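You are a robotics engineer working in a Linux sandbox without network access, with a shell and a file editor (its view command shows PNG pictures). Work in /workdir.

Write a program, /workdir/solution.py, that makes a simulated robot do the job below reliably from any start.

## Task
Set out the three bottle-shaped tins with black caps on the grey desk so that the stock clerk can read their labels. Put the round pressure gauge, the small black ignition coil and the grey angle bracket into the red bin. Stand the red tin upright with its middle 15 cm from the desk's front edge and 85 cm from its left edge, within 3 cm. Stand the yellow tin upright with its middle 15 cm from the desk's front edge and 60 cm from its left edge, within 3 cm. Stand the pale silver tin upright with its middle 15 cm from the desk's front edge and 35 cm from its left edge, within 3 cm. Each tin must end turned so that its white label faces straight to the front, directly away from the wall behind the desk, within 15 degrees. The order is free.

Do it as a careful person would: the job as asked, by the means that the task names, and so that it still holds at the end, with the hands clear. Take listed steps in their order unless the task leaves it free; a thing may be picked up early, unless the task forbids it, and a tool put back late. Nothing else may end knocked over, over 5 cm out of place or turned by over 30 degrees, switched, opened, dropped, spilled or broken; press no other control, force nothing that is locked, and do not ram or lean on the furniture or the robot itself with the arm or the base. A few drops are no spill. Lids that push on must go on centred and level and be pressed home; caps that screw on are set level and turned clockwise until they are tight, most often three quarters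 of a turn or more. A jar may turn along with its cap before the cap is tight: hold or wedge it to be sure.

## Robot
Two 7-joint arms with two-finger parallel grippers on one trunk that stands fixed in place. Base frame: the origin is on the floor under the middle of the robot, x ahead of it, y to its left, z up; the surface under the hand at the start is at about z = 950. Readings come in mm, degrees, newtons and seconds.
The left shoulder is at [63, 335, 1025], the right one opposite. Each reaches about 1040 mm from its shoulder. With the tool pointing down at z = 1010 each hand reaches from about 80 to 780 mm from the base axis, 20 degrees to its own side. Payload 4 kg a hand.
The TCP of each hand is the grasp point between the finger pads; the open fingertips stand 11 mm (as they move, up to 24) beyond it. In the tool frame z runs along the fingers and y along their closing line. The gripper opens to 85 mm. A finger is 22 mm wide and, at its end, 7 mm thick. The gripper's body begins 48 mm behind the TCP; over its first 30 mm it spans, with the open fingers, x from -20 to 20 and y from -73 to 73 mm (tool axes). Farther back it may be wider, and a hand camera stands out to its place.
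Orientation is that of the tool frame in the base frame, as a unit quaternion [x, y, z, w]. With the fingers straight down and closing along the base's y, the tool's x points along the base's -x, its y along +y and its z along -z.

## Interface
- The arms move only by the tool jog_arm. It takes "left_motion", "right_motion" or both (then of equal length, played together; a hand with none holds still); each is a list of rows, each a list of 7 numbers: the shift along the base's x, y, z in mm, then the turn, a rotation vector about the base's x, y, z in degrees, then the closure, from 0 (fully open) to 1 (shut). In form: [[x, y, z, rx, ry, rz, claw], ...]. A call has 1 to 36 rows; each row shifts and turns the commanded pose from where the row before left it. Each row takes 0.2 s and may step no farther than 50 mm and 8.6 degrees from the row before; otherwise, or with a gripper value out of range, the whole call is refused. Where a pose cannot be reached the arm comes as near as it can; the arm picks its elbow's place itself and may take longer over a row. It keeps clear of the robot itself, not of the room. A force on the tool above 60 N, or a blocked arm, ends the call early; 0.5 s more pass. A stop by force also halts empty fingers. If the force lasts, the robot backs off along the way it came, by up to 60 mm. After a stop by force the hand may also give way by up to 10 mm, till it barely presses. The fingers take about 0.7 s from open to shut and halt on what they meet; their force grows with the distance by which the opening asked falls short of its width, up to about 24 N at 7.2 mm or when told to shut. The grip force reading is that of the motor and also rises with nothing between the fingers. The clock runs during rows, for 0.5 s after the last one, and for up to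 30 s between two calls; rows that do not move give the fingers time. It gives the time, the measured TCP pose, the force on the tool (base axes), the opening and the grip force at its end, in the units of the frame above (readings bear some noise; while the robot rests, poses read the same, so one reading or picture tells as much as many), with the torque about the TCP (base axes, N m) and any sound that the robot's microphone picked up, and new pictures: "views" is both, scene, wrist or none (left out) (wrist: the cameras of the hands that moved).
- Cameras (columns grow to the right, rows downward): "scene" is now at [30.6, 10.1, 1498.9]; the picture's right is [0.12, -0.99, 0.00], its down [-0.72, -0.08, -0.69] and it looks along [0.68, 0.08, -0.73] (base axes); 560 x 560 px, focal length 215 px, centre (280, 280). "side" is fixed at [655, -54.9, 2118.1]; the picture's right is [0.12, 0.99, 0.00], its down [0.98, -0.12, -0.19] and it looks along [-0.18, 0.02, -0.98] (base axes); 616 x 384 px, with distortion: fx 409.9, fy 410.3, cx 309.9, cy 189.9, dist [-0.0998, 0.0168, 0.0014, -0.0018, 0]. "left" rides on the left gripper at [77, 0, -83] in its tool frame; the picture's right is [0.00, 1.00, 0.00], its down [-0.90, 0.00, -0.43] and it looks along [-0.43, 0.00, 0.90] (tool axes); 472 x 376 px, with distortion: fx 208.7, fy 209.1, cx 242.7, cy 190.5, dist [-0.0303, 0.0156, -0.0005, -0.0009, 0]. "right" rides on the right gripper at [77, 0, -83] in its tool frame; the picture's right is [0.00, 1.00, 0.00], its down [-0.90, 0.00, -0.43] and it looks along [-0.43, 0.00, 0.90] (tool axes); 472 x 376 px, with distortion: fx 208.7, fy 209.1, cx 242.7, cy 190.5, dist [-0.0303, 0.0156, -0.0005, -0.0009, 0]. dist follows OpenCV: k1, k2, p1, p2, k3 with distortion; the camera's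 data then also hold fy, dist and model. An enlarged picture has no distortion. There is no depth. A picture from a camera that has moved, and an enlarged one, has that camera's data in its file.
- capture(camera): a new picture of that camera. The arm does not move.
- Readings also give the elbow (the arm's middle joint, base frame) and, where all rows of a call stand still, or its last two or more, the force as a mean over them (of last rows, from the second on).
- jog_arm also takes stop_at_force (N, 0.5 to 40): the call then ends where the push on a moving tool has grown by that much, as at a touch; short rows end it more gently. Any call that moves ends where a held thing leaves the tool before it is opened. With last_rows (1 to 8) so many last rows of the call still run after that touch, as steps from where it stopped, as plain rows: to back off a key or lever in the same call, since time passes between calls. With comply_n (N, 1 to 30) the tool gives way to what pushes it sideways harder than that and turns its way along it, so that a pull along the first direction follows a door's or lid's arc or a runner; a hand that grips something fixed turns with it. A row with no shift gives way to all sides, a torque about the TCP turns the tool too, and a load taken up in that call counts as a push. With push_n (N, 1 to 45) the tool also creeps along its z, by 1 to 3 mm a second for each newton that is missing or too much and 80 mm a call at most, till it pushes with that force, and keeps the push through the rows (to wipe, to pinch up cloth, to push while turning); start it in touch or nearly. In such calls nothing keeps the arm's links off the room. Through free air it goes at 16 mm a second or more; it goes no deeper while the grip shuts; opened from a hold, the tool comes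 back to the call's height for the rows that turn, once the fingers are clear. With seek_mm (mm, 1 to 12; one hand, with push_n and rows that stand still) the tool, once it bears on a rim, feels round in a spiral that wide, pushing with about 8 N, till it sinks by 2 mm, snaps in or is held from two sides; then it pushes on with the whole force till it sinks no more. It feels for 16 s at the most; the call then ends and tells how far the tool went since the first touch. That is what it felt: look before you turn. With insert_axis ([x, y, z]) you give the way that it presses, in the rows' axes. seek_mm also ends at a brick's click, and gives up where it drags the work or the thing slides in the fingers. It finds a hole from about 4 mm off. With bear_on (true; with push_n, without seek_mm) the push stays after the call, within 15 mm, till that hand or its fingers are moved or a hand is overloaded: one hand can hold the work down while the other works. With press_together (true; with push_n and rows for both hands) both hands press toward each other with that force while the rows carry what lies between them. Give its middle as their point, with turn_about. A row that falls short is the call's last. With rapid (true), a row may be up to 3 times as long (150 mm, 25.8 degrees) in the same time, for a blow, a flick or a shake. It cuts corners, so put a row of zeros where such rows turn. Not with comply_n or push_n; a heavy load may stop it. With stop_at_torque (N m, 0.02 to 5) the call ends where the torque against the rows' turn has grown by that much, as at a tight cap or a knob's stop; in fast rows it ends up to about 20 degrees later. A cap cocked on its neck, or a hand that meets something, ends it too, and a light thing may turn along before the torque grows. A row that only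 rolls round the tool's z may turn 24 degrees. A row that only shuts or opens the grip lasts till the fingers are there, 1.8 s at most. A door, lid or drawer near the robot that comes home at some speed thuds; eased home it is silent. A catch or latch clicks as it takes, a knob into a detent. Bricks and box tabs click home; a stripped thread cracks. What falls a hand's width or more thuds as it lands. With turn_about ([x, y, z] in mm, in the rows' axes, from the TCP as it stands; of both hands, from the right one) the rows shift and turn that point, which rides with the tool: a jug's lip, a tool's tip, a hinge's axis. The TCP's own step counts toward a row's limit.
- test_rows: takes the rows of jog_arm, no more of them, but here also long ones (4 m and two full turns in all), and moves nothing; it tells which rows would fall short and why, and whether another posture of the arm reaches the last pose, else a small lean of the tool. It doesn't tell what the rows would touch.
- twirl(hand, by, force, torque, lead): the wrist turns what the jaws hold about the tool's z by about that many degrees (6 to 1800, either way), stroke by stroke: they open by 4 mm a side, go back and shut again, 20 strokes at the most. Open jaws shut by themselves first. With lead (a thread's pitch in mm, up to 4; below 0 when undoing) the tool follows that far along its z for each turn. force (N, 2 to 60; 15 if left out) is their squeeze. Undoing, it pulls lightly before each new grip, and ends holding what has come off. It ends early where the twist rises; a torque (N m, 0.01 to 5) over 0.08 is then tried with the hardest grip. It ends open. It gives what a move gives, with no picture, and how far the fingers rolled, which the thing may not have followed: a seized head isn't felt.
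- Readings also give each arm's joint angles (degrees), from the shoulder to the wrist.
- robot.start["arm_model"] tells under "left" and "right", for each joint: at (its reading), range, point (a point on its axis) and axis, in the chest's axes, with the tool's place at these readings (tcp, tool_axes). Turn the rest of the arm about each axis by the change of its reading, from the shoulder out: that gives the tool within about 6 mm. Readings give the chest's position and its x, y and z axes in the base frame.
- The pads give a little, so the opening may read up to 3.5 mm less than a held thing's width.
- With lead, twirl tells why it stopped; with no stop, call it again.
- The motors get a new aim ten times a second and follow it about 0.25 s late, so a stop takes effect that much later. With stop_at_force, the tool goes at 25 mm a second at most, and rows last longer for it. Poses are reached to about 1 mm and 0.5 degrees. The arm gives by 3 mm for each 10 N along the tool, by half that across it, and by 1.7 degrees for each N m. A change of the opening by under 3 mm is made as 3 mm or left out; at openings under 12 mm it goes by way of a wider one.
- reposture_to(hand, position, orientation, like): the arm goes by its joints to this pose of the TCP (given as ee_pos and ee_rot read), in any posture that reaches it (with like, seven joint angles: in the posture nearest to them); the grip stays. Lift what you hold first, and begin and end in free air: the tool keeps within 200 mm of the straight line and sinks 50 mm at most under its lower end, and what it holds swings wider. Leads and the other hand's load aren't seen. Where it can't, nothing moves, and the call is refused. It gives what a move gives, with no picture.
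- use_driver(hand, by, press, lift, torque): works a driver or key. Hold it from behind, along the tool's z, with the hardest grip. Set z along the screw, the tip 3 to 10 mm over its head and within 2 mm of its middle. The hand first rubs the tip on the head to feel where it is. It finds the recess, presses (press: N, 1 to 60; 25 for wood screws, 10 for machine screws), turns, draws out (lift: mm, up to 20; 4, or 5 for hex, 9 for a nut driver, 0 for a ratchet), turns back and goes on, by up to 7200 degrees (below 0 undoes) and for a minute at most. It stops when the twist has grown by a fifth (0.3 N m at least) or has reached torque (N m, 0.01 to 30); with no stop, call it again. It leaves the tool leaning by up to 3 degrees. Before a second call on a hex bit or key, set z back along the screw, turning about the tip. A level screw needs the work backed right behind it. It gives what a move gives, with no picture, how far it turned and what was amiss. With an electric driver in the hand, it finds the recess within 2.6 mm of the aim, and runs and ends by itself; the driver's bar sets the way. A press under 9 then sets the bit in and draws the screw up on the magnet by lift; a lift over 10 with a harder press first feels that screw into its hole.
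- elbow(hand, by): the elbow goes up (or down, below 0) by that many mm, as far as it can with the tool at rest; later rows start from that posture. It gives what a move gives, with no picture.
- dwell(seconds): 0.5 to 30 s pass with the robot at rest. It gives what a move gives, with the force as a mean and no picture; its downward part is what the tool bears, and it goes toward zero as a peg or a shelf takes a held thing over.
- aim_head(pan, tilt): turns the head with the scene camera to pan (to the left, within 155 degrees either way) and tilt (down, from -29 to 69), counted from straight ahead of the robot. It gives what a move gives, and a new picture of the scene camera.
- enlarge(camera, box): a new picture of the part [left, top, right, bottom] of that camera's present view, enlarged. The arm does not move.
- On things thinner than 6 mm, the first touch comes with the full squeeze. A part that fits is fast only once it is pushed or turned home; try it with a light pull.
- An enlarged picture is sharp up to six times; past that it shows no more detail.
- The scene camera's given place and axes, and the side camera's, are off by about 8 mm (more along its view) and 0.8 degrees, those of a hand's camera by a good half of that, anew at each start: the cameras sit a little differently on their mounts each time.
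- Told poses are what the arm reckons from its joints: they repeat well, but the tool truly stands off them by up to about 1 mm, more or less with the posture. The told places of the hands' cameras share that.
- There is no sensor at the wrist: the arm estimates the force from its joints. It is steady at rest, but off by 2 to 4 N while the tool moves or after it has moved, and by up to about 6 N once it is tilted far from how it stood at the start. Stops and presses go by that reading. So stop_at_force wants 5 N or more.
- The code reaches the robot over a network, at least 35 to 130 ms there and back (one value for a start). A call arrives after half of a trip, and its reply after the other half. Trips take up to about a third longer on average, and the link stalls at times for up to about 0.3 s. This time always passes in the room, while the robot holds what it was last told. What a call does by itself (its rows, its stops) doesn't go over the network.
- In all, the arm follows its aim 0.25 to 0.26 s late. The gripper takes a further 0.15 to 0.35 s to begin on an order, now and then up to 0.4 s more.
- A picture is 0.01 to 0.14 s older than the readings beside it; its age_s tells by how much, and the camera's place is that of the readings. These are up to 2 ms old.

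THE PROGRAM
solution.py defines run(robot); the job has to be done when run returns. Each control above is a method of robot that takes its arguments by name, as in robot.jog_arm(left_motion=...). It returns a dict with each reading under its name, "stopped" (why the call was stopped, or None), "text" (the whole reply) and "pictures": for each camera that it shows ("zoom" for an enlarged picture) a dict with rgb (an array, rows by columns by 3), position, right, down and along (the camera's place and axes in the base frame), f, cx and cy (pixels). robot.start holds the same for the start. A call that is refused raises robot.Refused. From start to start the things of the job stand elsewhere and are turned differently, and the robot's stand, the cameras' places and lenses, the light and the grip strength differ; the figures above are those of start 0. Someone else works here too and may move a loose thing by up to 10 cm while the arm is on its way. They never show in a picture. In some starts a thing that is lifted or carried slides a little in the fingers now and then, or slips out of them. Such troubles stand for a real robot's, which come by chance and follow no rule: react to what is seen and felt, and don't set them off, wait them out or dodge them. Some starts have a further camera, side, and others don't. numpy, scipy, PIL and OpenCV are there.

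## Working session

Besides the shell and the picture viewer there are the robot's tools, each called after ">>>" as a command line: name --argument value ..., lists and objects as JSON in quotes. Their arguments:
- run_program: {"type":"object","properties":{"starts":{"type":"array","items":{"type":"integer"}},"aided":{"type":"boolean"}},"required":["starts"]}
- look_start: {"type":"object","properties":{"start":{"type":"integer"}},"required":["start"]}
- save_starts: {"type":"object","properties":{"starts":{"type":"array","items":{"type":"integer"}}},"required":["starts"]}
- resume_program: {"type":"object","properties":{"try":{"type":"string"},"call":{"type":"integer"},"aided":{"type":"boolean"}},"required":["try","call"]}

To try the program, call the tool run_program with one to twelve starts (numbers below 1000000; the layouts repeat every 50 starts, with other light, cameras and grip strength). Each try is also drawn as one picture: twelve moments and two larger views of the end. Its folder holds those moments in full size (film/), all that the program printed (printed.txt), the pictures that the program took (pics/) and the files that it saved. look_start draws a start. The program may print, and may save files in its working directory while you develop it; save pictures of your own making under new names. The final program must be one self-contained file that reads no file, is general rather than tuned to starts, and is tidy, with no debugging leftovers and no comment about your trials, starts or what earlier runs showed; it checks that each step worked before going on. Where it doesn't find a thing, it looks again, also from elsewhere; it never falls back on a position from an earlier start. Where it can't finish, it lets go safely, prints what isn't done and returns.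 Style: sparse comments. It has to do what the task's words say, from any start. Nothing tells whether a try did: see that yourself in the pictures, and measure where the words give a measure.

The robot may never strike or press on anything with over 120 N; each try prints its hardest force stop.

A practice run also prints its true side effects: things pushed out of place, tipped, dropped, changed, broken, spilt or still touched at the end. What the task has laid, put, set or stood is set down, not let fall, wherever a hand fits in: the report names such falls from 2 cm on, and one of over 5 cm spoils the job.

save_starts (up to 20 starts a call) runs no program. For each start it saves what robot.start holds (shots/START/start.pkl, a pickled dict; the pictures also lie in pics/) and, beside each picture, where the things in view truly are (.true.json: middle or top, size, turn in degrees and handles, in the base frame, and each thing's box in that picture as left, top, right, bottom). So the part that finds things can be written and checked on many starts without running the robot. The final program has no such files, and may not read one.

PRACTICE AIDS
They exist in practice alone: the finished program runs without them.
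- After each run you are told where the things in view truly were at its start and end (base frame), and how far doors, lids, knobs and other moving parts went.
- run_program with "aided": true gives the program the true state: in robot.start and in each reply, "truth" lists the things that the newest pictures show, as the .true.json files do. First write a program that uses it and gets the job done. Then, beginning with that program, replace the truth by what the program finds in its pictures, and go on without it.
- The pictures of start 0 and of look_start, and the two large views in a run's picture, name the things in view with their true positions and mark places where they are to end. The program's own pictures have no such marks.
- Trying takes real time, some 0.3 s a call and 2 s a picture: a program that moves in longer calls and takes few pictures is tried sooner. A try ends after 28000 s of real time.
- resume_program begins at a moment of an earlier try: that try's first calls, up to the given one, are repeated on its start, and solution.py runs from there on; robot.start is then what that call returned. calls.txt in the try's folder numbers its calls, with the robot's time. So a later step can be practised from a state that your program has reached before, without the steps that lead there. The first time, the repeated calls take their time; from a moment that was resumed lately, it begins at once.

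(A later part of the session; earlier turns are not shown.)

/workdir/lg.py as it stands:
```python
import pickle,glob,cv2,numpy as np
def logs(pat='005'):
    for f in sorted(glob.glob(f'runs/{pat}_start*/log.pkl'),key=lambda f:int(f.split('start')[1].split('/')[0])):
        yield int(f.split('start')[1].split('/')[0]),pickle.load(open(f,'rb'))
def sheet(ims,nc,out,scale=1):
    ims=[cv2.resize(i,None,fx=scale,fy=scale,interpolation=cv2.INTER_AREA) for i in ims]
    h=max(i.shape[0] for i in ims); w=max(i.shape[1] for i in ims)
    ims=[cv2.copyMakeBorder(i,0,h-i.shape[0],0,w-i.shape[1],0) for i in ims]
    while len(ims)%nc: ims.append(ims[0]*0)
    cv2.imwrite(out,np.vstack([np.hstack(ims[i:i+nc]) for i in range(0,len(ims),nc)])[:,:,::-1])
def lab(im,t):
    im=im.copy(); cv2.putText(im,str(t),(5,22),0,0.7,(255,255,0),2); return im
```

View /workdir/v/a.png

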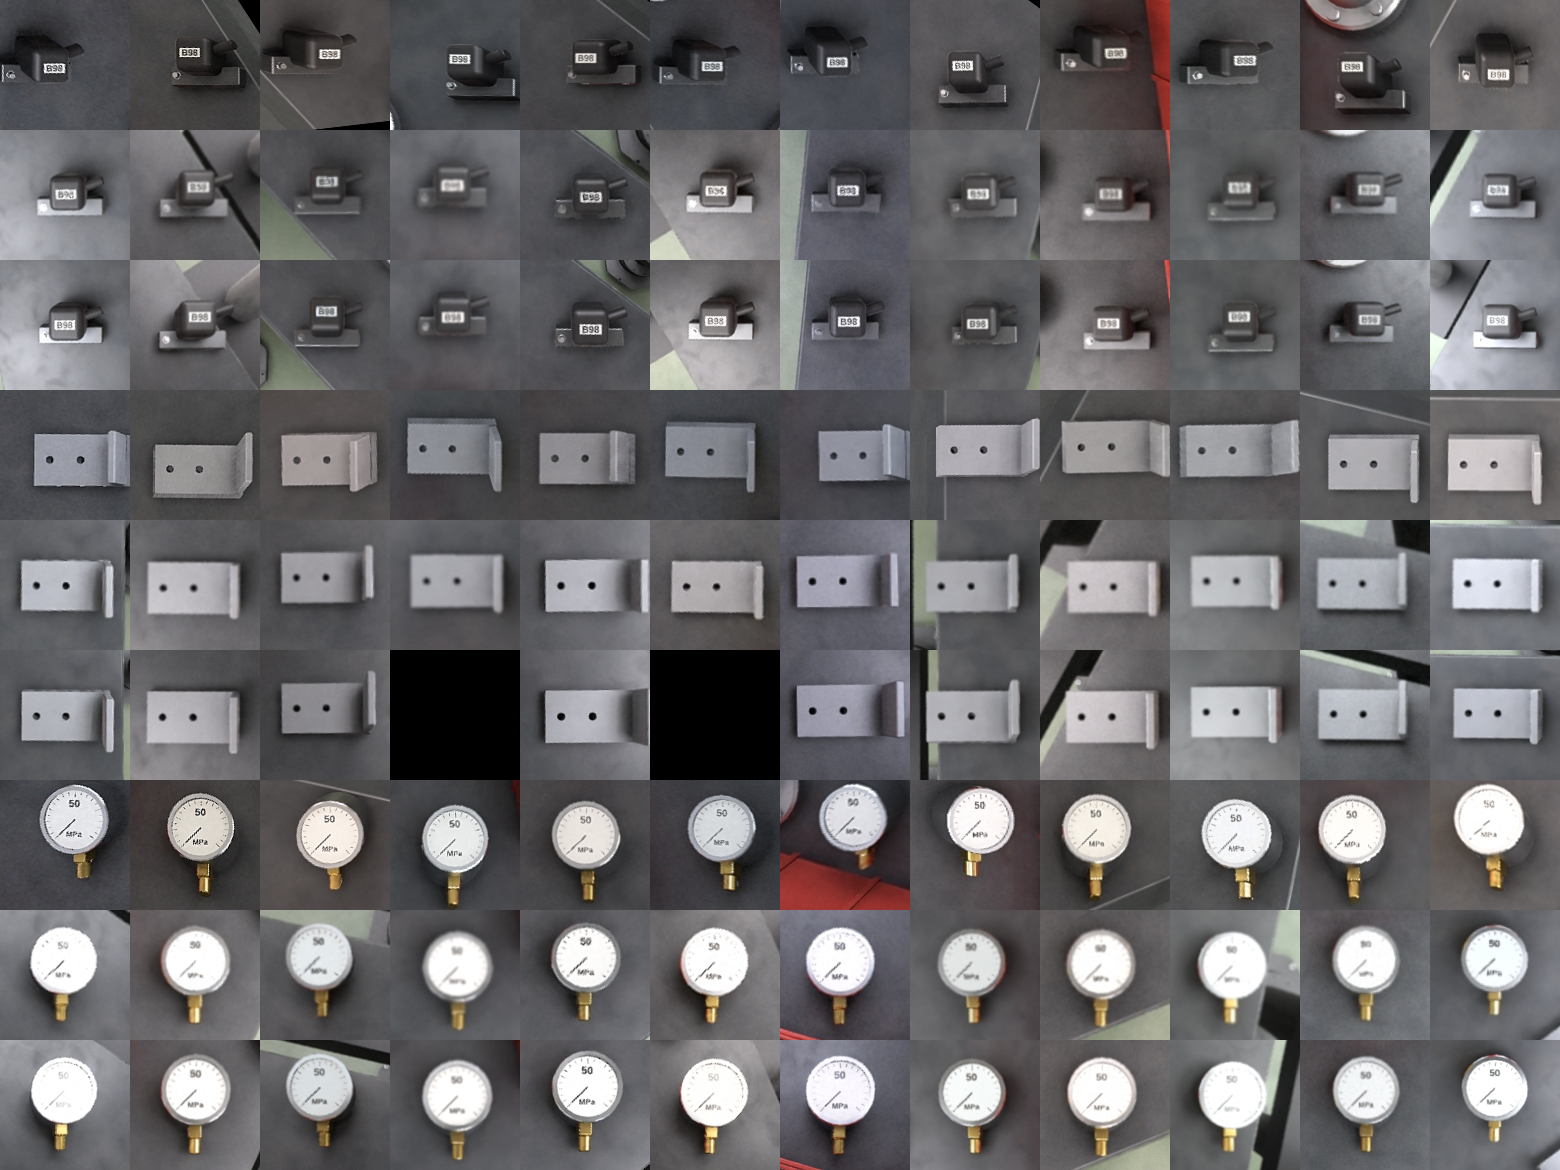

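```bash
cd /workdir; mkdir -p src; cat > src/a_shapes.py <<'E'
"""Puts three parts into the red bin and sets out three tins with their labels to the front.

Lengths are in mm and angles in degrees. A thing's pose is (x, y, z of its underside, yaw).
A hand's waypoint is (x, y, z, twist, lean): at twist 0 its camera points away from the
shoulder, and lean swings the fingers outward.
"""
from dataclasses import dataclass
from itertools import product

import cv2
import numpy as np
from scipy.optimize import least_squares
from scipy.spatial import cKDTree
from scipy.spatial.transform import Rotation

DESK = 950.0
BIN_FLOOR = DESK + 7
BIN_RIM = DESK + 60
FROM_FRONT = 150.0
FROM_LEFT = {"red tin": 850.0, "yellow tin": 600.0, "silver tin": 350.0}
TINS = tuple(FROM_LEFT)
PARTS = ("gauge", "coil", "bracket")
TIN_RADIUS = 48.0


# ---------------------------------------------------------------- shapes

def wrap(angle, period=360.0):
    return (angle + period / 2) % period - period / 2


def heading(angle):
    return np.stack([np.cos(np.radians(angle)), np.sin(np.radians(angle))], -1)


def bearing(vector):
    return np.degrees(np.arctan2(vector[..., 1], vector[..., 0]))


def about_z(angle):
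    return Rotation.from_euler("z", angle, degrees=True).as_matrix()


def placed(points, pose):
    return points @ about_z(pose[3]).T + pose[:3]


def local(points, pose):
    return (points - pose[:3]) @ about_z(pose[3])


def drum(radius, z0, z1, x=0.0, top=None, sides=32):
    rim = heading(np.arange(sides) * 360 / sides)
    return np.vstack([np.c_[rim * r + (x, 0), np.full(sides, z)]
                      for r, z in ((radius, z0), (top or radius, z1))])


def block(x0, x1, y0, y1, z0, z1):
    return np.array(list(product((x0, x1), (y0, y1), (z0, z1))), float)


def slab_distance(*excess):
    excess = np.stack(excess)
    return np.sqrt((np.maximum(excess, 0) ** 2).sum(0)) + np.minimum(excess.max(0), 0)


def block_distance(p, x0, x1, y0, y1, z0, z1):
    return slab_distance(*(np.maximum(low - p[..., i], p[..., i] - high)
                           for i, (low, high) in enumerate(((x0, x1), (y0, y1), (z0, z1)))))


def drum_distance(p, radius, height):
    return slab_distance(np.hypot(p[..., 0], p[..., 1]) - radius, p[..., 2] - height)


def tin_distance(p):
    return np.minimum.reduce([drum_distance(p, r, h) for r, h in ((48, 130), (36, 143), (23, 175))])


def bin_distance(p):
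    return np.maximum(block_distance(p, -150, 150, -80, 80, -99, 60),
                      -block_distance(p, -143, 143, -74, 74, -999, 999))


def gauge_distance(p):
    return np.minimum(drum_distance(p, 33, 26), block_distance(p, 0, 61, -7, 7, -99, 20))


def coil_distance(p):
    return block_distance(p, -36, 36, -23, 23, -99, 32)


def bracket_distance(p):
    return np.minimum(block_distance(p, -45, 45, -25, 25, -99, 8),
                      block_distance(p, 37, 45, -25, 25, -99, 30))


def paleness(rgb):
    return np.sqrt(rgb[..., 1:].min(-1) / 255)


def redness(rgb):
    return np.clip(2.2 * (rgb[..., 0] - 1.5 * rgb[..., 1:].max(-1)) / (rgb[..., 0] + 25), 0, 1)


def yellowness(rgb):
    return np.clip(2.5 * (rgb[..., :2].min(-1) - 1.25 * rgb[..., 2]) / (rgb[..., 0] + 25), 0, 1)


@dataclass
class Kind:
    """layers: pairs of a picture feature and convex pieces with their shades (None: any)."""
    layers: list
    distance: callable
    plane: float
    margin: float
    grain: float
    yaws: np.ndarray
    least: float

    @property
    def corners(self):
        return np.vstack([piece for _, pieces in self.layers for piece, _ in pieces])


def tin_kind(feature):
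    pieces = [(drum(44, 0, 5, top=48), 1), (drum(48, 5, 42), 1), (drum(48, 42, 96), None),
              (drum(48, 96, 125), 1), (drum(48, 125, 152, top=21), 1), (drum(22.5, 157, 175), 0)]
    return Kind([(feature, pieces)], tin_distance, 130, 12, 3.0, np.zeros(1), 0.6)


KINDS = {
    "red tin": tin_kind(redness),
    "yellow tin": tin_kind(yellowness),
    "silver tin": tin_kind(paleness),
    "bin": Kind([(redness, [(block(-150, 150, -79, 79, 0, 60), 1)])],
                bin_distance, 45, 20, 5.0, np.arange(0, 180, 7.5), 0.6),
    "gauge": Kind([(paleness, [(drum(32, 0, 25), 0), (drum(34, 26, 26), None), (drum(27, 25, 25), 1)]),
                   (yellowness, [(block(32, 60, -5, 5, 9, 17), 1), (drum(32, 26, 26), 0)])],
                  gauge_distance, 25, 7, 2.5, np.arange(0, 360, 15.0), 0.6),
    "coil": Kind([(paleness, [(block(-35, 35, -23, -5, 0, 13), 0.1), (block(-34, 34, -22, -6, 14, 14), 0.35),
                              (block(-16, 16, -10, 22, 2, 30), 0), (block(-10, 10, 1.5, 10.5, 32, 32), 1)]),
                  (paleness, [(block(-10, 10, 1.5, 10.5, 32, 32), 1)])],
                 coil_distance, 32, 6, 1.5, np.arange(0, 360, 12.0), 0.6),
    "bracket": Kind([(paleness, [(block(-45, 45, -25, 25, 0, 8), None), (block(-45, 25, -25, 25, 8, 8), 1),
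                                 (drum(4, 8, 8), -1), (drum(4, 8, 8, x=-30), -1),
                                 (block(37, 45, -25, 25, 8, 30), None), (block(38, 44, -24, 24, 30, 30), 1)])],
                    bracket_distance, 8, 9, 2.0, np.arange(0, 360, 10.0), 0.6),
}


def fingertip(opening):
    """How far the fingertips stand beyond the TCP."""
    return np.sqrt(57.5 ** 2 - (opening / 2 - 5.5) ** 2) - 33


def hand_pieces(opening):
    """Convex pieces of the hand in the tool frame; the first five show in its own camera."""
    y, tip = opening / 2, fingertip(opening)

    def loft(*sections):
        return np.array([(x, v, z) for half, y0, y1, z in sections for x in (-half, half) for v in (y0, y1)])

    pad = loft((11, y, y + 7, tip), (11, y, y + 9, tip - 16), (11, y, y + 11, tip - 32))
    link = loft((12, y, y + 11, tip - 32), (17, y - 3, y + 27, tip - 42),
                (20, y - 8, y + 32, tip - 54), (20, 8, y / 2 + 51, -82))
    wrist = np.vstack([drum(42, z, z - 40, sides=10) for z in (-90, -170, -250)])
    return [pad, link, pad * (1, -1, 1), link * (1, -1, 1), block(-36, 36, -36, 36, -82, -62), wrist,
            block(62, 104, -15, 15, -112, -66), block(45, 88, -46, 46, -180, -135),
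            block(-63, -38, -19, 19, -118, -66)]

E
cat > src/b_vision.py <<'E'

# ---------------------------------------------------------------- pictures

def corrected(eye, axes, error):
    """A camera's place and axes with its mounting error (shift, turn) taken out."""
    return eye + axes @ error[:3], axes @ Rotation.from_rotvec(np.radians(error[3:])).as_matrix()


def onto_plane(eye, points, z):
    return eye + (points - eye) * (z - eye[2]) / (points[..., 2:] - eye[2])


def fill(image, outline, value):
    hull = cv2.convexHull(np.round(np.clip(outline, -3e4, 3e4) * 16).astype(np.int32))
    cv2.fillConvexPoly(image, hull, float(value), shift=4)


def grid(xs, ys, z):
    return np.stack(np.broadcast_arrays(xs[None, :], ys[:, None], z), -1)


class View:
    def __init__(self, picture, error, cover=()):
        self.picture = picture
        self.told = (np.asarray(picture["position"], float),
                     np.array([picture[key] for key in ("right", "down", "along")], float).T)
        self.rgb = np.asarray(picture["rgb"], np.float32)
        self.eye, self.axes = corrected(*self.told, error)
        covered = np.zeros(self.rgb.shape[:2], np.float32)
        for piece in cover:
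            fill(covered, self.project(piece, lens=False), 1)
        self.seen = 1 - cv2.dilate(covered, np.ones((9, 9)))

    def project(self, points, lens=True):
        p = self.picture
        inside = (points - self.eye) @ self.axes
        x, y = (inside[..., i] / np.maximum(inside[..., 2], 1) for i in (0, 1))
        if lens and p.get("dist") is not None:
            k1, k2, p1, p2, k3 = p["dist"]
            r = np.minimum(x * x + y * y, 4)
            gain = 1 + r * (k1 + r * (k2 + r * k3))
            x, y = (x * gain + 2 * p1 * x * y + p2 * (r + 2 * x * x),
                    y * gain + 2 * p2 * x * y + p1 * (r + 2 * y * y))
        return np.stack([p["cx"] + p["f"] * x, p["cy"] + p.get("fy", p["f"]) * y], -1)

    def sample(self, image, points):
        """The image's values at a 2D array of points, and where these are in sight."""
        where = np.clip(self.project(points), -9, 9999).astype(np.float32)
        values, seen = (cv2.remap(layer, where, None, cv2.INTER_LINEAR) for layer in (image, self.seen))
        return values, (seen > 0.99).astype(np.float32)

    def pixel_size(self, point):
        return np.linalg.norm(point - self.eye) / self.picture["f"]


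def likeness(image, seen, shade, weight):
    """Normalised correlation over the pixels in sight, lowered where few of them are."""
    def slide(a, b):
        return cv2.matchTemplate(a, b, cv2.TM_CCORR)

    shade = weight * (shade - (shade * weight).sum() / weight.sum())
    image = image - image.mean()
    count = slide(seen, weight) + 1e-3
    total, square = slide(image * seen, weight), slide(image ** 2 * seen, weight)
    shade_total, shade_square = slide(seen, shade), slide(seen, shade ** 2)
    image_spread = np.maximum(square - total ** 2 / count, 0) + count * 0.015 ** 2
    shade_spread = np.maximum(shade_square - shade_total ** 2 / count, 1e-3)
    shared = slide(image * seen, shade) - total * shade_total / count
    in_sight = np.minimum(shade_spread / ((shade ** 2).sum() + 1e-3), count / weight.sum())
    return shared / np.sqrt(image_spread * shade_spread) * np.minimum(in_sight / 0.8, 1) ** 0.7


def match(view, kind, pose, radius, yaws, grain):
    """Slides the thing's drawn look over a plan of the picture; gives the best score and pose."""
    z = pose[2] + kind.plane
    anchor = np.array([pose[0], pose[1], z])

    def flat(points, yaw):
        return onto_plane(view.eye, placed(points, np.r_[pose[:3], yaw]), z)[:, :2]

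    spread = np.vstack([flat(kind.corners, yaw) for yaw in yaws])
    low, high = spread.min(0) - kind.margin, spread.max(0) + kind.margin
    if (high - low).max() > 700:
        return 0.0, pose
    size = np.ceil((high - low) / grain).astype(int) + 1
    steps = int(np.ceil(radius / grain))
    xs, ys = (low[i] + grain * np.arange(-steps, size[i] + steps) for i in (0, 1))
    blur = max(0.4, 0.45 * grain / view.pixel_size(anchor))
    rgb, seen = view.sample(cv2.GaussianBlur(view.rgb, (0, 0), blur), grid(xs, ys, z))
    if seen.sum() < 0.1 * size.prod():
        return 0.0, pose
    images = [feature(rgb).astype(np.float32) for feature, _ in kind.layers]
    border = cv2.getStructuringElement(cv2.MORPH_ELLIPSE, (2 * round(kind.margin / grain) + 1,) * 2)
    best = 0.0, pose
    for yaw in yaws:
        scores = 0
        for image, (_, pieces) in zip(images, kind.layers):
            shade, body, free = np.zeros((3, size[1], size[0]), np.float32)
            for piece, value in pieces:
                outline = (flat(piece, yaw) - low) / grain
                fill(shade, outline, value or 0)
                fill(free, outline, value is None)
                fill(body, outline, 1)
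            weight = cv2.dilate(body, border) * (1 - free)
            scores = scores + likeness(image, seen, shade, weight) / len(images)
        _, score, _, cell = cv2.minMaxLoc(scores)
        if score > best[0]:
            best = score, np.r_[pose[:2] + (np.array(cell) - steps) * grain, pose[2], yaw]
    return best


def settle(view, kind, pose):
    """Sharpens a rough pose."""
    turning = len(kind.yaws) > 1
    for radius, step, grain in ((4, 4, 0.6), (2, 1.5, 0.35), (1, 0.7, 0.35)):
        yaws = pose[3] + step * np.arange(-2, 3) if turning else kind.yaws
        score, pose = match(view, kind, pose, radius * kind.grain, yaws, grain * kind.grain)
    return score, pose


def search(views, kind, centres, radius):
    """The best score and pose within radius of any of the centres."""
    rough = [(*match(view, kind, np.r_[centre[:3], 0], radius, kind.yaws, kind.grain), view)
             for view in views for centre in centres if view.eye[2] > centre[2] + kind.plane + 100]
    rough = sorted((r for r in rough if r[0] > 0.3), key=lambda r: -r[0])[:4]
    return max(((*settle(view, kind, pose), view) for _, pose, view in rough),
               key=lambda r: r[0], default=(0.0, None, None))

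E
cat > build.sh <<'E'
#!/bin/bash
cd /workdir; cat src/[a-y]_*.py > ${1:-prog.py}
E
chmod +x build.sh; ./build.sh; cat > ev.py <<'E'
from lg import *
from prog import *
import prog
NAMES={'red tin':'empty petrol tin','yellow tin':'empty oil tin','silver tin':'sample tin','bin':'parts bin','gauge':'pressure gauge','coil':'ignition coil','bracket':'engine bracket'}
def tpose(truth,n):
    t=truth[NAMES[n]]; c=np.array(t['centre'],float); yaw=t['yaw']
    if n=='gauge': yaw-=90; c[:2]-=14.5*heading(yaw)
    if n=='bin': yaw+=90
    if n in TINS: yaw-=90
    return np.r_[c[:2],t['foot_top_z'][0],wrap(yaw)]
def mkview(e,err=np.zeros(6)):
    cover=[]
    if e['hand']:
        R=Rotation.from_quat(e['rot']).as_matrix(); cover=[p@R.T+e['pos'] for p in hand_pieces(e['opening'])[:5]]
    return View(e['pic'],err,cover)
def perr(n,p,t):
    if p is None: return np.array([999,999,0])
    return np.r_[p[:2]-t[:2],0 if n in TINS else wrap(p[3]-t[3],180 if n=='bin' else 360)]
E
cat > t1.py <<'E'
from ev import *
import time
cells=[np.array([x,y,950.]) for x in (330,530,730) for y in np.arange(-650,500,200)]
for s,L in logs():
    tiles=[mkview(e) for e in L if e['tag']=='tile']; out=[]
    for n,k in KINDS.items():
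        t=tpose(L[0]['truth'],n); t0=time.time()
        sc,p,v=search(tiles,k,cells,105); dt=time.time()-t0
        far=[c for c in cells if np.abs(c[:2]-t[:2]).max()>150]
        sc2,p2,_=search(tiles,k,far,105) if s in (0,9,12,25) else (0,0,0)
        out.append('%s %.2f/%.2f %s %.0fs'%(n[:4],sc,sc2,perr(n,p,t).round().astype(int).tolist(),dt))
    print(s,' | '.join(out),flush=True)
E
timeout 570 python3 t1.py
```

```text
0 red  0.93/0.62 [-12, 3, 0] 0s | yell 0.93/0.00 [-9, 8, 0] 0s | silv 0.92/0.48 [1, 14, 0] 0s | bin 0.83/0.83 [-12, 2, -2] 4s | gaug 0.89/0.68 [-15, 1, 0] 4s | coil 0.73/0.61 [-18, -1, -1] 5s | brac 0.91/0.63 [-16, 4, 0] 3s
4 red  0.89/0.00 [-8, -9, 0] 0s | yell 0.88/0.00 [-10, -12, 0] 0s | silv 0.86/0.00 [-11, -15, 0] 0s | bin 0.85/0.00 [-6, -9, 0] 4s | gaug 0.90/0.00 [-4, -7, -1] 3s | coil 0.69/0.00 [-2, -4, -1] 5s | brac 0.89/0.00 [-4, -15, 0] 3s
7 red  0.91/0.00 [-3, 7, 0] 0s | yell 0.90/0.00 [-4, 6, 0] 0s | silv 0.92/0.00 [-3, 4, 0] 0s | bin 0.85/0.00 [1, 8, 0] 4s | gaug 0.92/0.00 [3, 6, 0] 3s | coil 0.77/0.00 [2, 8, 1] 5s | brac 0.92/0.00 [-2, 4, 1] 3s
9 red  0.87/0.61 [-12, -1, 0] 0s | yell 0.88/0.00 [-11, -4, 0] 0s | silv 0.93/0.51 [-10, -6, 0] 0s | bin 0.79/0.50 [-15, 3, 0] 4s | gaug 0.94/0.68 [-7, 2, -2] 3s | coil 0.75/0.58 [-15, -1, 178] 5s | brac 0.91/0.67 [-8, -1, 0] 3s
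10 red  0.92/0.00 [-3, 0, 0] 0s | yell 0.92/0.00 [-1, 2, 0] 0s | silv 0.94/0.00 [3, 3, 0] 0s | bin 0.90/0.00 [-4, -1, 0] 4s | gaug 0.95/0.00 [-4, 2, -1] 4s | coil 0.82/0.00 [-5, 4, 0] 5s | brac 0.90/0.00 [-2, 3, 0] 3s
12 red  0.89/0.58 [-8, -5, 0] 0s | yell 0.89/0.00 [-4, -8, 0] 0s | silv 0.94/0.56 [0, -8, 0] 0s | bin 0.80/0.54 [-11, -3, 0] 5s | gaug 0.89/0.70 [-8, -1, 0] 3s | coil 0.78/0.63 [-11, 2, -2] 5s | brac 0.91/0.67 [-4, -5, 0] 3s
14 red  0.86/0.00 [-27, 2, 0] 0s | yell 0.85/0.00 [-28, -4, 0] 0s | silv 0.89/0.00 [-30, -8, 0] 0s | bin 0.86/0.00 [-24, -1, 1] 4s | gaug 0.88/0.00 [-16, 5, -1] 3s | coil 0.76/0.00 [-13, 1, 0] 5s | brac 0.89/0.00 [-19, 0, 1] 3s
17 red  0.89/0.00 [3, 7, 0] 0s | yell 0.89/0.00 [2, 4, 0] 0s | silv 0.93/0.00 [3, 2, 0] 0s | bin 0.87/0.00 [0, 9, -2] 4s | gaug 0.85/0.00 [3, 10, 2] 3s | coil 0.77/0.00 [10, 0, -178] 5s | brac 0.92/0.00 [7, 5, -1] 3s
22 red  0.90/0.00 [-1, 13, 0] 0s | yell 0.90/0.00 [-2, 14, 0] 0s | silv 0.94/0.00 [1, 17, 0] 0s | bin 0.85/0.00 [6, 12, 0] 4s | gaug 0.93/0.00 [5, 8, 1] 3s | coil 0.78/0.00 [5, 9, 0] 5s | brac 0.92/0.00 [0, 10, 2] 3s
25 red  0.89/0.65 [-3, 8, 0] 0s | yell 0.90/0.30 [-6, 10, 0] 0s | silv 0.93/0.61 [-6, 12, 0] 0s | bin 0.88/0.39 [8, 4, 2] 4s | gaug 0.86/0.61 [-2, 2, 1] 3s | coil 0.78/0.55 [2, -1, 0] 5s | brac 0.93/0.60 [-4, 6, 1] 3s
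27 red  0.84/0.00 [6, 11, 0] 0s | yell 0.91/0.00 [5, 11, 0] 0s | silv 0.94/0.00 [8, 14, 0] 0s | bin 0.77/0.00 [9, 11, 0] 4s | gaug 0.94/0.00 [7, 10, 0] 4s | coil 0.75/0.00 [8, 0, -178] 5s | brac 0.93/0.00 [6, 10, 1] 3s
29 red  0.90/0.00 [12, -7, 0] 0s | yell 0.92/0.00 [14, -4, 0] 0s | silv 0.94/0.00 [21, 1, 0] 0s | bin 0.80/0.00 [8, -11, 0] 4s | gaug 0.94/0.00 [12, -2, 0] 4s | coil 0.77/0.00 [6, -7, 1] 5s | brac 0.92/0.00 [8, -2, 1] 3s
```

```bash
cd /workdir && ls && cat src/a_shapes.py src/b_vision.py
```

```text
build.sh
collect.py
devlib.py
ev.py
explore1.py
lg.py
mont.py
pics
prog.py
runs
shots
show.py
solution.py
src
start0
t1.py
tile.py
v
"""Puts three parts into the red bin and sets out three tins with their labels to the front.

Lengths are in mm and angles in degrees. A thing's pose is (x, y, z of its underside, yaw).
A hand's waypoint is (x, y, z, twist, lean): at twist 0 its camera points away from the
shoulder, and lean swings the fingers outward.
"""
from dataclasses import dataclass
from itertools import product

import cv2
import numpy as np
from scipy.optimize import least_squares
from scipy.spatial import cKDTree
from scipy.spatial.transform import Rotation

DESK = 950.0
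BIN_FLOOR = DESK + 7
BIN_RIM = DESK + 60
FROM_FRONT = 150.0
FROM_LEFT = {"red tin": 850.0, "yellow tin": 600.0, "silver tin": 350.0}
TINS = tuple(FROM_LEFT)
PARTS = ("gauge", "coil", "bracket")
TIN_RADIUS = 48.0


# ---------------------------------------------------------------- shapes

def wrap(angle, period=360.0):
    return (angle + period / 2) % period - period / 2


def heading(angle):
    return np.stack([np.cos(np.radians(angle)), np.sin(np.radians(angle))], -1)


def bearing(vector):
    return np.degrees(np.arctan2(vector[..., 1], vector[..., 0]))


def about_z(angle):
    return Rotation.from_euler("z", angle, degrees=True).as_matrix()


def placed(points, pose):
    return points @ about_z(pose[3]).T + pose[:3]


def local(points, pose):
    return (points - pose[:3]) @ about_z(pose[3])


def drum(radius, z0, z1, x=0.0, top=None, sides=32):
    rim = heading(np.arange(sides) * 360 / sides)
    return np.vstack([np.c_[rim * r + (x, 0), np.full(sides, z)]
                      for r, z in ((radius, z0), (top or radius, z1))])


def block(x0, x1, y0, y1, z0, z1):
    return np.array(list(product((x0, x1), (y0, y1), (z0, z1))), float)


def slab_distance(*excess):
    excess = np.stack(excess)
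    return np.sqrt((np.maximum(excess, 0) ** 2).sum(0)) + np.minimum(excess.max(0), 0)


def block_distance(p, x0, x1, y0, y1, z0, z1):
    return slab_distance(*(np.maximum(low - p[..., i], p[..., i] - high)
                           for i, (low, high) in enumerate(((x0, x1), (y0, y1), (z0, z1)))))


def drum_distance(p, radius, height):
    return slab_distance(np.hypot(p[..., 0], p[..., 1]) - radius, p[..., 2] - height)


def tin_distance(p):
    return np.minimum.reduce([drum_distance(p, r, h) for r, h in ((48, 130), (36, 143), (23, 175))])


def bin_distance(p):
    return np.maximum(block_distance(p, -150, 150, -80, 80, -99, 60),
                      -block_distance(p, -143, 143, -74, 74, -999, 999))


def gauge_distance(p):
    return np.minimum(drum_distance(p, 33, 26), block_distance(p, 0, 61, -7, 7, -99, 20))


def coil_distance(p):
    return block_distance(p, -36, 36, -23, 23, -99, 32)


def bracket_distance(p):
    return np.minimum(block_distance(p, -45, 45, -25, 25, -99, 8),
                      block_distance(p, 37, 45, -25, 25, -99, 30))


def paleness(rgb):
    return np.sqrt(rgb[..., 1:].min(-1) / 255)


def redness(rgb):
    return np.clip(2.2 * (rgb[..., 0] - 1.5 * rgb[..., 1:].max(-1)) / (rgb[..., 0] + 25), 0, 1)


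def yellowness(rgb):
    return np.clip(2.5 * (rgb[..., :2].min(-1) - 1.25 * rgb[..., 2]) / (rgb[..., 0] + 25), 0, 1)


@dataclass
class Kind:
    """layers: pairs of a picture feature and convex pieces with their shades (None: any)."""
    layers: list
    distance: callable
    plane: float
    margin: float
    grain: float
    yaws: np.ndarray
    least: float

    @property
    def corners(self):
        return np.vstack([piece for _, pieces in self.layers for piece, _ in pieces])


def tin_kind(feature):
    pieces = [(drum(44, 0, 5, top=48), 1), (drum(48, 5, 42), 1), (drum(48, 42, 96), None),
              (drum(48, 96, 125), 1), (drum(48, 125, 152, top=21), 1), (drum(22.5, 157, 175), 0)]
    return Kind([(feature, pieces)], tin_distance, 130, 12, 3.0, np.zeros(1), 0.6)


KINDS = {
    "red tin": tin_kind(redness),
    "yellow tin": tin_kind(yellowness),
    "silver tin": tin_kind(paleness),
    "bin": Kind([(redness, [(block(-150, 150, -79, 79, 0, 60), 1)])],
                bin_distance, 45, 20, 5.0, np.arange(0, 180, 7.5), 0.6),
    "gauge": Kind([(paleness, [(drum(32, 0, 25), 0), (drum(34, 26, 26), None), (drum(27, 25, 25), 1)]),
                   (yellowness, [(block(32, 60, -5, 5, 9, 17), 1), (drum(32, 26, 26), 0)])],
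                  gauge_distance, 25, 7, 2.5, np.arange(0, 360, 15.0), 0.6),
    "coil": Kind([(paleness, [(block(-35, 35, -23, -5, 0, 13), 0.1), (block(-34, 34, -22, -6, 14, 14), 0.35),
                              (block(-16, 16, -10, 22, 2, 30), 0), (block(-10, 10, 1.5, 10.5, 32, 32), 1)]),
                  (paleness, [(block(-10, 10, 1.5, 10.5, 32, 32), 1)])],
                 coil_distance, 32, 6, 1.5, np.arange(0, 360, 12.0), 0.6),
    "bracket": Kind([(paleness, [(block(-45, 45, -25, 25, 0, 8), None), (block(-45, 25, -25, 25, 8, 8), 1),
                                 (drum(4, 8, 8), -1), (drum(4, 8, 8, x=-30), -1),
                                 (block(37, 45, -25, 25, 8, 30), None), (block(38, 44, -24, 24, 30, 30), 1)])],
                    bracket_distance, 8, 9, 2.0, np.arange(0, 360, 10.0), 0.6),
}


def fingertip(opening):
    """How far the fingertips stand beyond the TCP."""
    return np.sqrt(57.5 ** 2 - (opening / 2 - 5.5) ** 2) - 33


def hand_pieces(opening):
    """Convex pieces of the hand in the tool frame; the first five show in its own camera."""
    y, tip = opening / 2, fingertip(opening)

    def loft(*sections):
        return np.array([(x, v, z) for half, y0, y1, z in sections for x in (-half, half) for v in (y0, y1)])

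    pad = loft((11, y, y + 7, tip), (11, y, y + 9, tip - 16), (11, y, y + 11, tip - 32))
    link = loft((12, y, y + 11, tip - 32), (17, y - 3, y + 27, tip - 42),
                (20, y - 8, y + 32, tip - 54), (20, 8, y / 2 + 51, -82))
    wrist = np.vstack([drum(42, z, z - 40, sides=10) for z in (-90, -170, -250)])
    return [pad, link, pad * (1, -1, 1), link * (1, -1, 1), block(-36, 36, -36, 36, -82, -62), wrist,
            block(62, 104, -15, 15, -112, -66), block(45, 88, -46, 46, -180, -135),
            block(-63, -38, -19, 19, -118, -66)]


# ---------------------------------------------------------------- pictures

def corrected(eye, axes, error):
    """A camera's place and axes with its mounting error (shift, turn) taken out."""
    return eye + axes @ error[:3], axes @ Rotation.from_rotvec(np.radians(error[3:])).as_matrix()


def onto_plane(eye, points, z):
    return eye + (points - eye) * (z - eye[2]) / (points[..., 2:] - eye[2])


def fill(image, outline, value):
    hull = cv2.convexHull(np.round(np.clip(outline, -3e4, 3e4) * 16).astype(np.int32))
    cv2.fillConvexPoly(image, hull, float(value), shift=4)


def grid(xs, ys, z):
    return np.stack(np.broadcast_arrays(xs[None, :], ys[:, None], z), -1)


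class View:
    def __init__(self, picture, error, cover=()):
        self.picture = picture
        self.told = (np.asarray(picture["position"], float),
                     np.array([picture[key] for key in ("right", "down", "along")], float).T)
        self.rgb = np.asarray(picture["rgb"], np.float32)
        self.eye, self.axes = corrected(*self.told, error)
        covered = np.zeros(self.rgb.shape[:2], np.float32)
        for piece in cover:
            fill(covered, self.project(piece, lens=False), 1)
        self.seen = 1 - cv2.dilate(covered, np.ones((9, 9)))

    def project(self, points, lens=True):
        p = self.picture
        inside = (points - self.eye) @ self.axes
        x, y = (inside[..., i] / np.maximum(inside[..., 2], 1) for i in (0, 1))
        if lens and p.get("dist") is not None:
            k1, k2, p1, p2, k3 = p["dist"]
            r = np.minimum(x * x + y * y, 4)
            gain = 1 + r * (k1 + r * (k2 + r * k3))
            x, y = (x * gain + 2 * p1 * x * y + p2 * (r + 2 * x * x),
                    y * gain + 2 * p2 * x * y + p1 * (r + 2 * y * y))
        return np.stack([p["cx"] + p["f"] * x, p["cy"] + p.get("fy", p["f"]) * y], -1)

    def sample(self, image, points):
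        """The image's values at a 2D array of points, and where these are in sight."""
        where = np.clip(self.project(points), -9, 9999).astype(np.float32)
        values, seen = (cv2.remap(layer, where, None, cv2.INTER_LINEAR) for layer in (image, self.seen))
        return values, (seen > 0.99).astype(np.float32)

    def pixel_size(self, point):
        return np.linalg.norm(point - self.eye) / self.picture["f"]


def likeness(image, seen, shade, weight):
    """Normalised correlation over the pixels in sight, lowered where few of them are."""
    def slide(a, b):
        return cv2.matchTemplate(a, b, cv2.TM_CCORR)

    shade = weight * (shade - (shade * weight).sum() / weight.sum())
    image = image - image.mean()
    count = slide(seen, weight) + 1e-3
    total, square = slide(image * seen, weight), slide(image ** 2 * seen, weight)
    shade_total, shade_square = slide(seen, shade), slide(seen, shade ** 2)
    image_spread = np.maximum(square - total ** 2 / count, 0) + count * 0.015 ** 2
    shade_spread = np.maximum(shade_square - shade_total ** 2 / count, 1e-3)
    shared = slide(image * seen, shade) - total * shade_total / count
    in_sight = np.minimum(shade_spread / ((shade ** 2).sum() + 1e-3), count / weight.sum())
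    return shared / np.sqrt(image_spread * shade_spread) * np.minimum(in_sight / 0.8, 1) ** 0.7


def match(view, kind, pose, radius, yaws, grain):
    """Slides the thing's drawn look over a plan of the picture; gives the best score and pose."""
    z = pose[2] + kind.plane
    anchor = np.array([pose[0], pose[1], z])

    def flat(points, yaw):
        return onto_plane(view.eye, placed(points, np.r_[pose[:3], yaw]), z)[:, :2]

    spread = np.vstack([flat(kind.corners, yaw) for yaw in yaws])
    low, high = spread.min(0) - kind.margin, spread.max(0) + kind.margin
    if (high - low).max() > 700:
        return 0.0, pose
    size = np.ceil((high - low) / grain).astype(int) + 1
    steps = int(np.ceil(radius / grain))
    xs, ys = (low[i] + grain * np.arange(-steps, size[i] + steps) for i in (0, 1))
    blur = max(0.4, 0.45 * grain / view.pixel_size(anchor))
    rgb, seen = view.sample(cv2.GaussianBlur(view.rgb, (0, 0), blur), grid(xs, ys, z))
    if seen.sum() < 0.1 * size.prod():
        return 0.0, pose
    images = [feature(rgb).astype(np.float32) for feature, _ in kind.layers]
    border = cv2.getStructuringElement(cv2.MORPH_ELLIPSE, (2 * round(kind.margin / grain) + 1,) * 2)
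    best = 0.0, pose
    for yaw in yaws:
        scores = 0
        for image, (_, pieces) in zip(images, kind.layers):
            shade, body, free = np.zeros((3, size[1], size[0]), np.float32)
            for piece, value in pieces:
                outline = (flat(piece, yaw) - low) / grain
                fill(shade, outline, value or 0)
                fill(free, outline, value is None)
                fill(body, outline, 1)
            weight = cv2.dilate(body, border) * (1 - free)
            scores = scores + likeness(image, seen, shade, weight) / len(images)
        _, score, _, cell = cv2.minMaxLoc(scores)
        if score > best[0]:
            best = score, np.r_[pose[:2] + (np.array(cell) - steps) * grain, pose[2], yaw]
    return best


def settle(view, kind, pose):
    """Sharpens a rough pose."""
    turning = len(kind.yaws) > 1
    for radius, step, grain in ((4, 4, 0.6), (2, 1.5, 0.35), (1, 0.7, 0.35)):
        yaws = pose[3] + step * np.arange(-2, 3) if turning else kind.yaws
        score, pose = match(view, kind, pose, radius * kind.grain, yaws, grain * kind.grain)
    return score, pose


def search(views, kind, centres, radius):
    """The best score and pose within radius of any of the centres."""
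    rough = [(*match(view, kind, np.r_[centre[:3], 0], radius, kind.yaws, kind.grain), view)
             for view in views for centre in centres if view.eye[2] > centre[2] + kind.plane + 100]
    rough = sorted((r for r in rough if r[0] > 0.3), key=lambda r: -r[0])[:4]
    return max(((*settle(view, kind, pose), view) for _, pose, view in rough),
               key=lambda r: r[0], default=(0.0, None, None))
```

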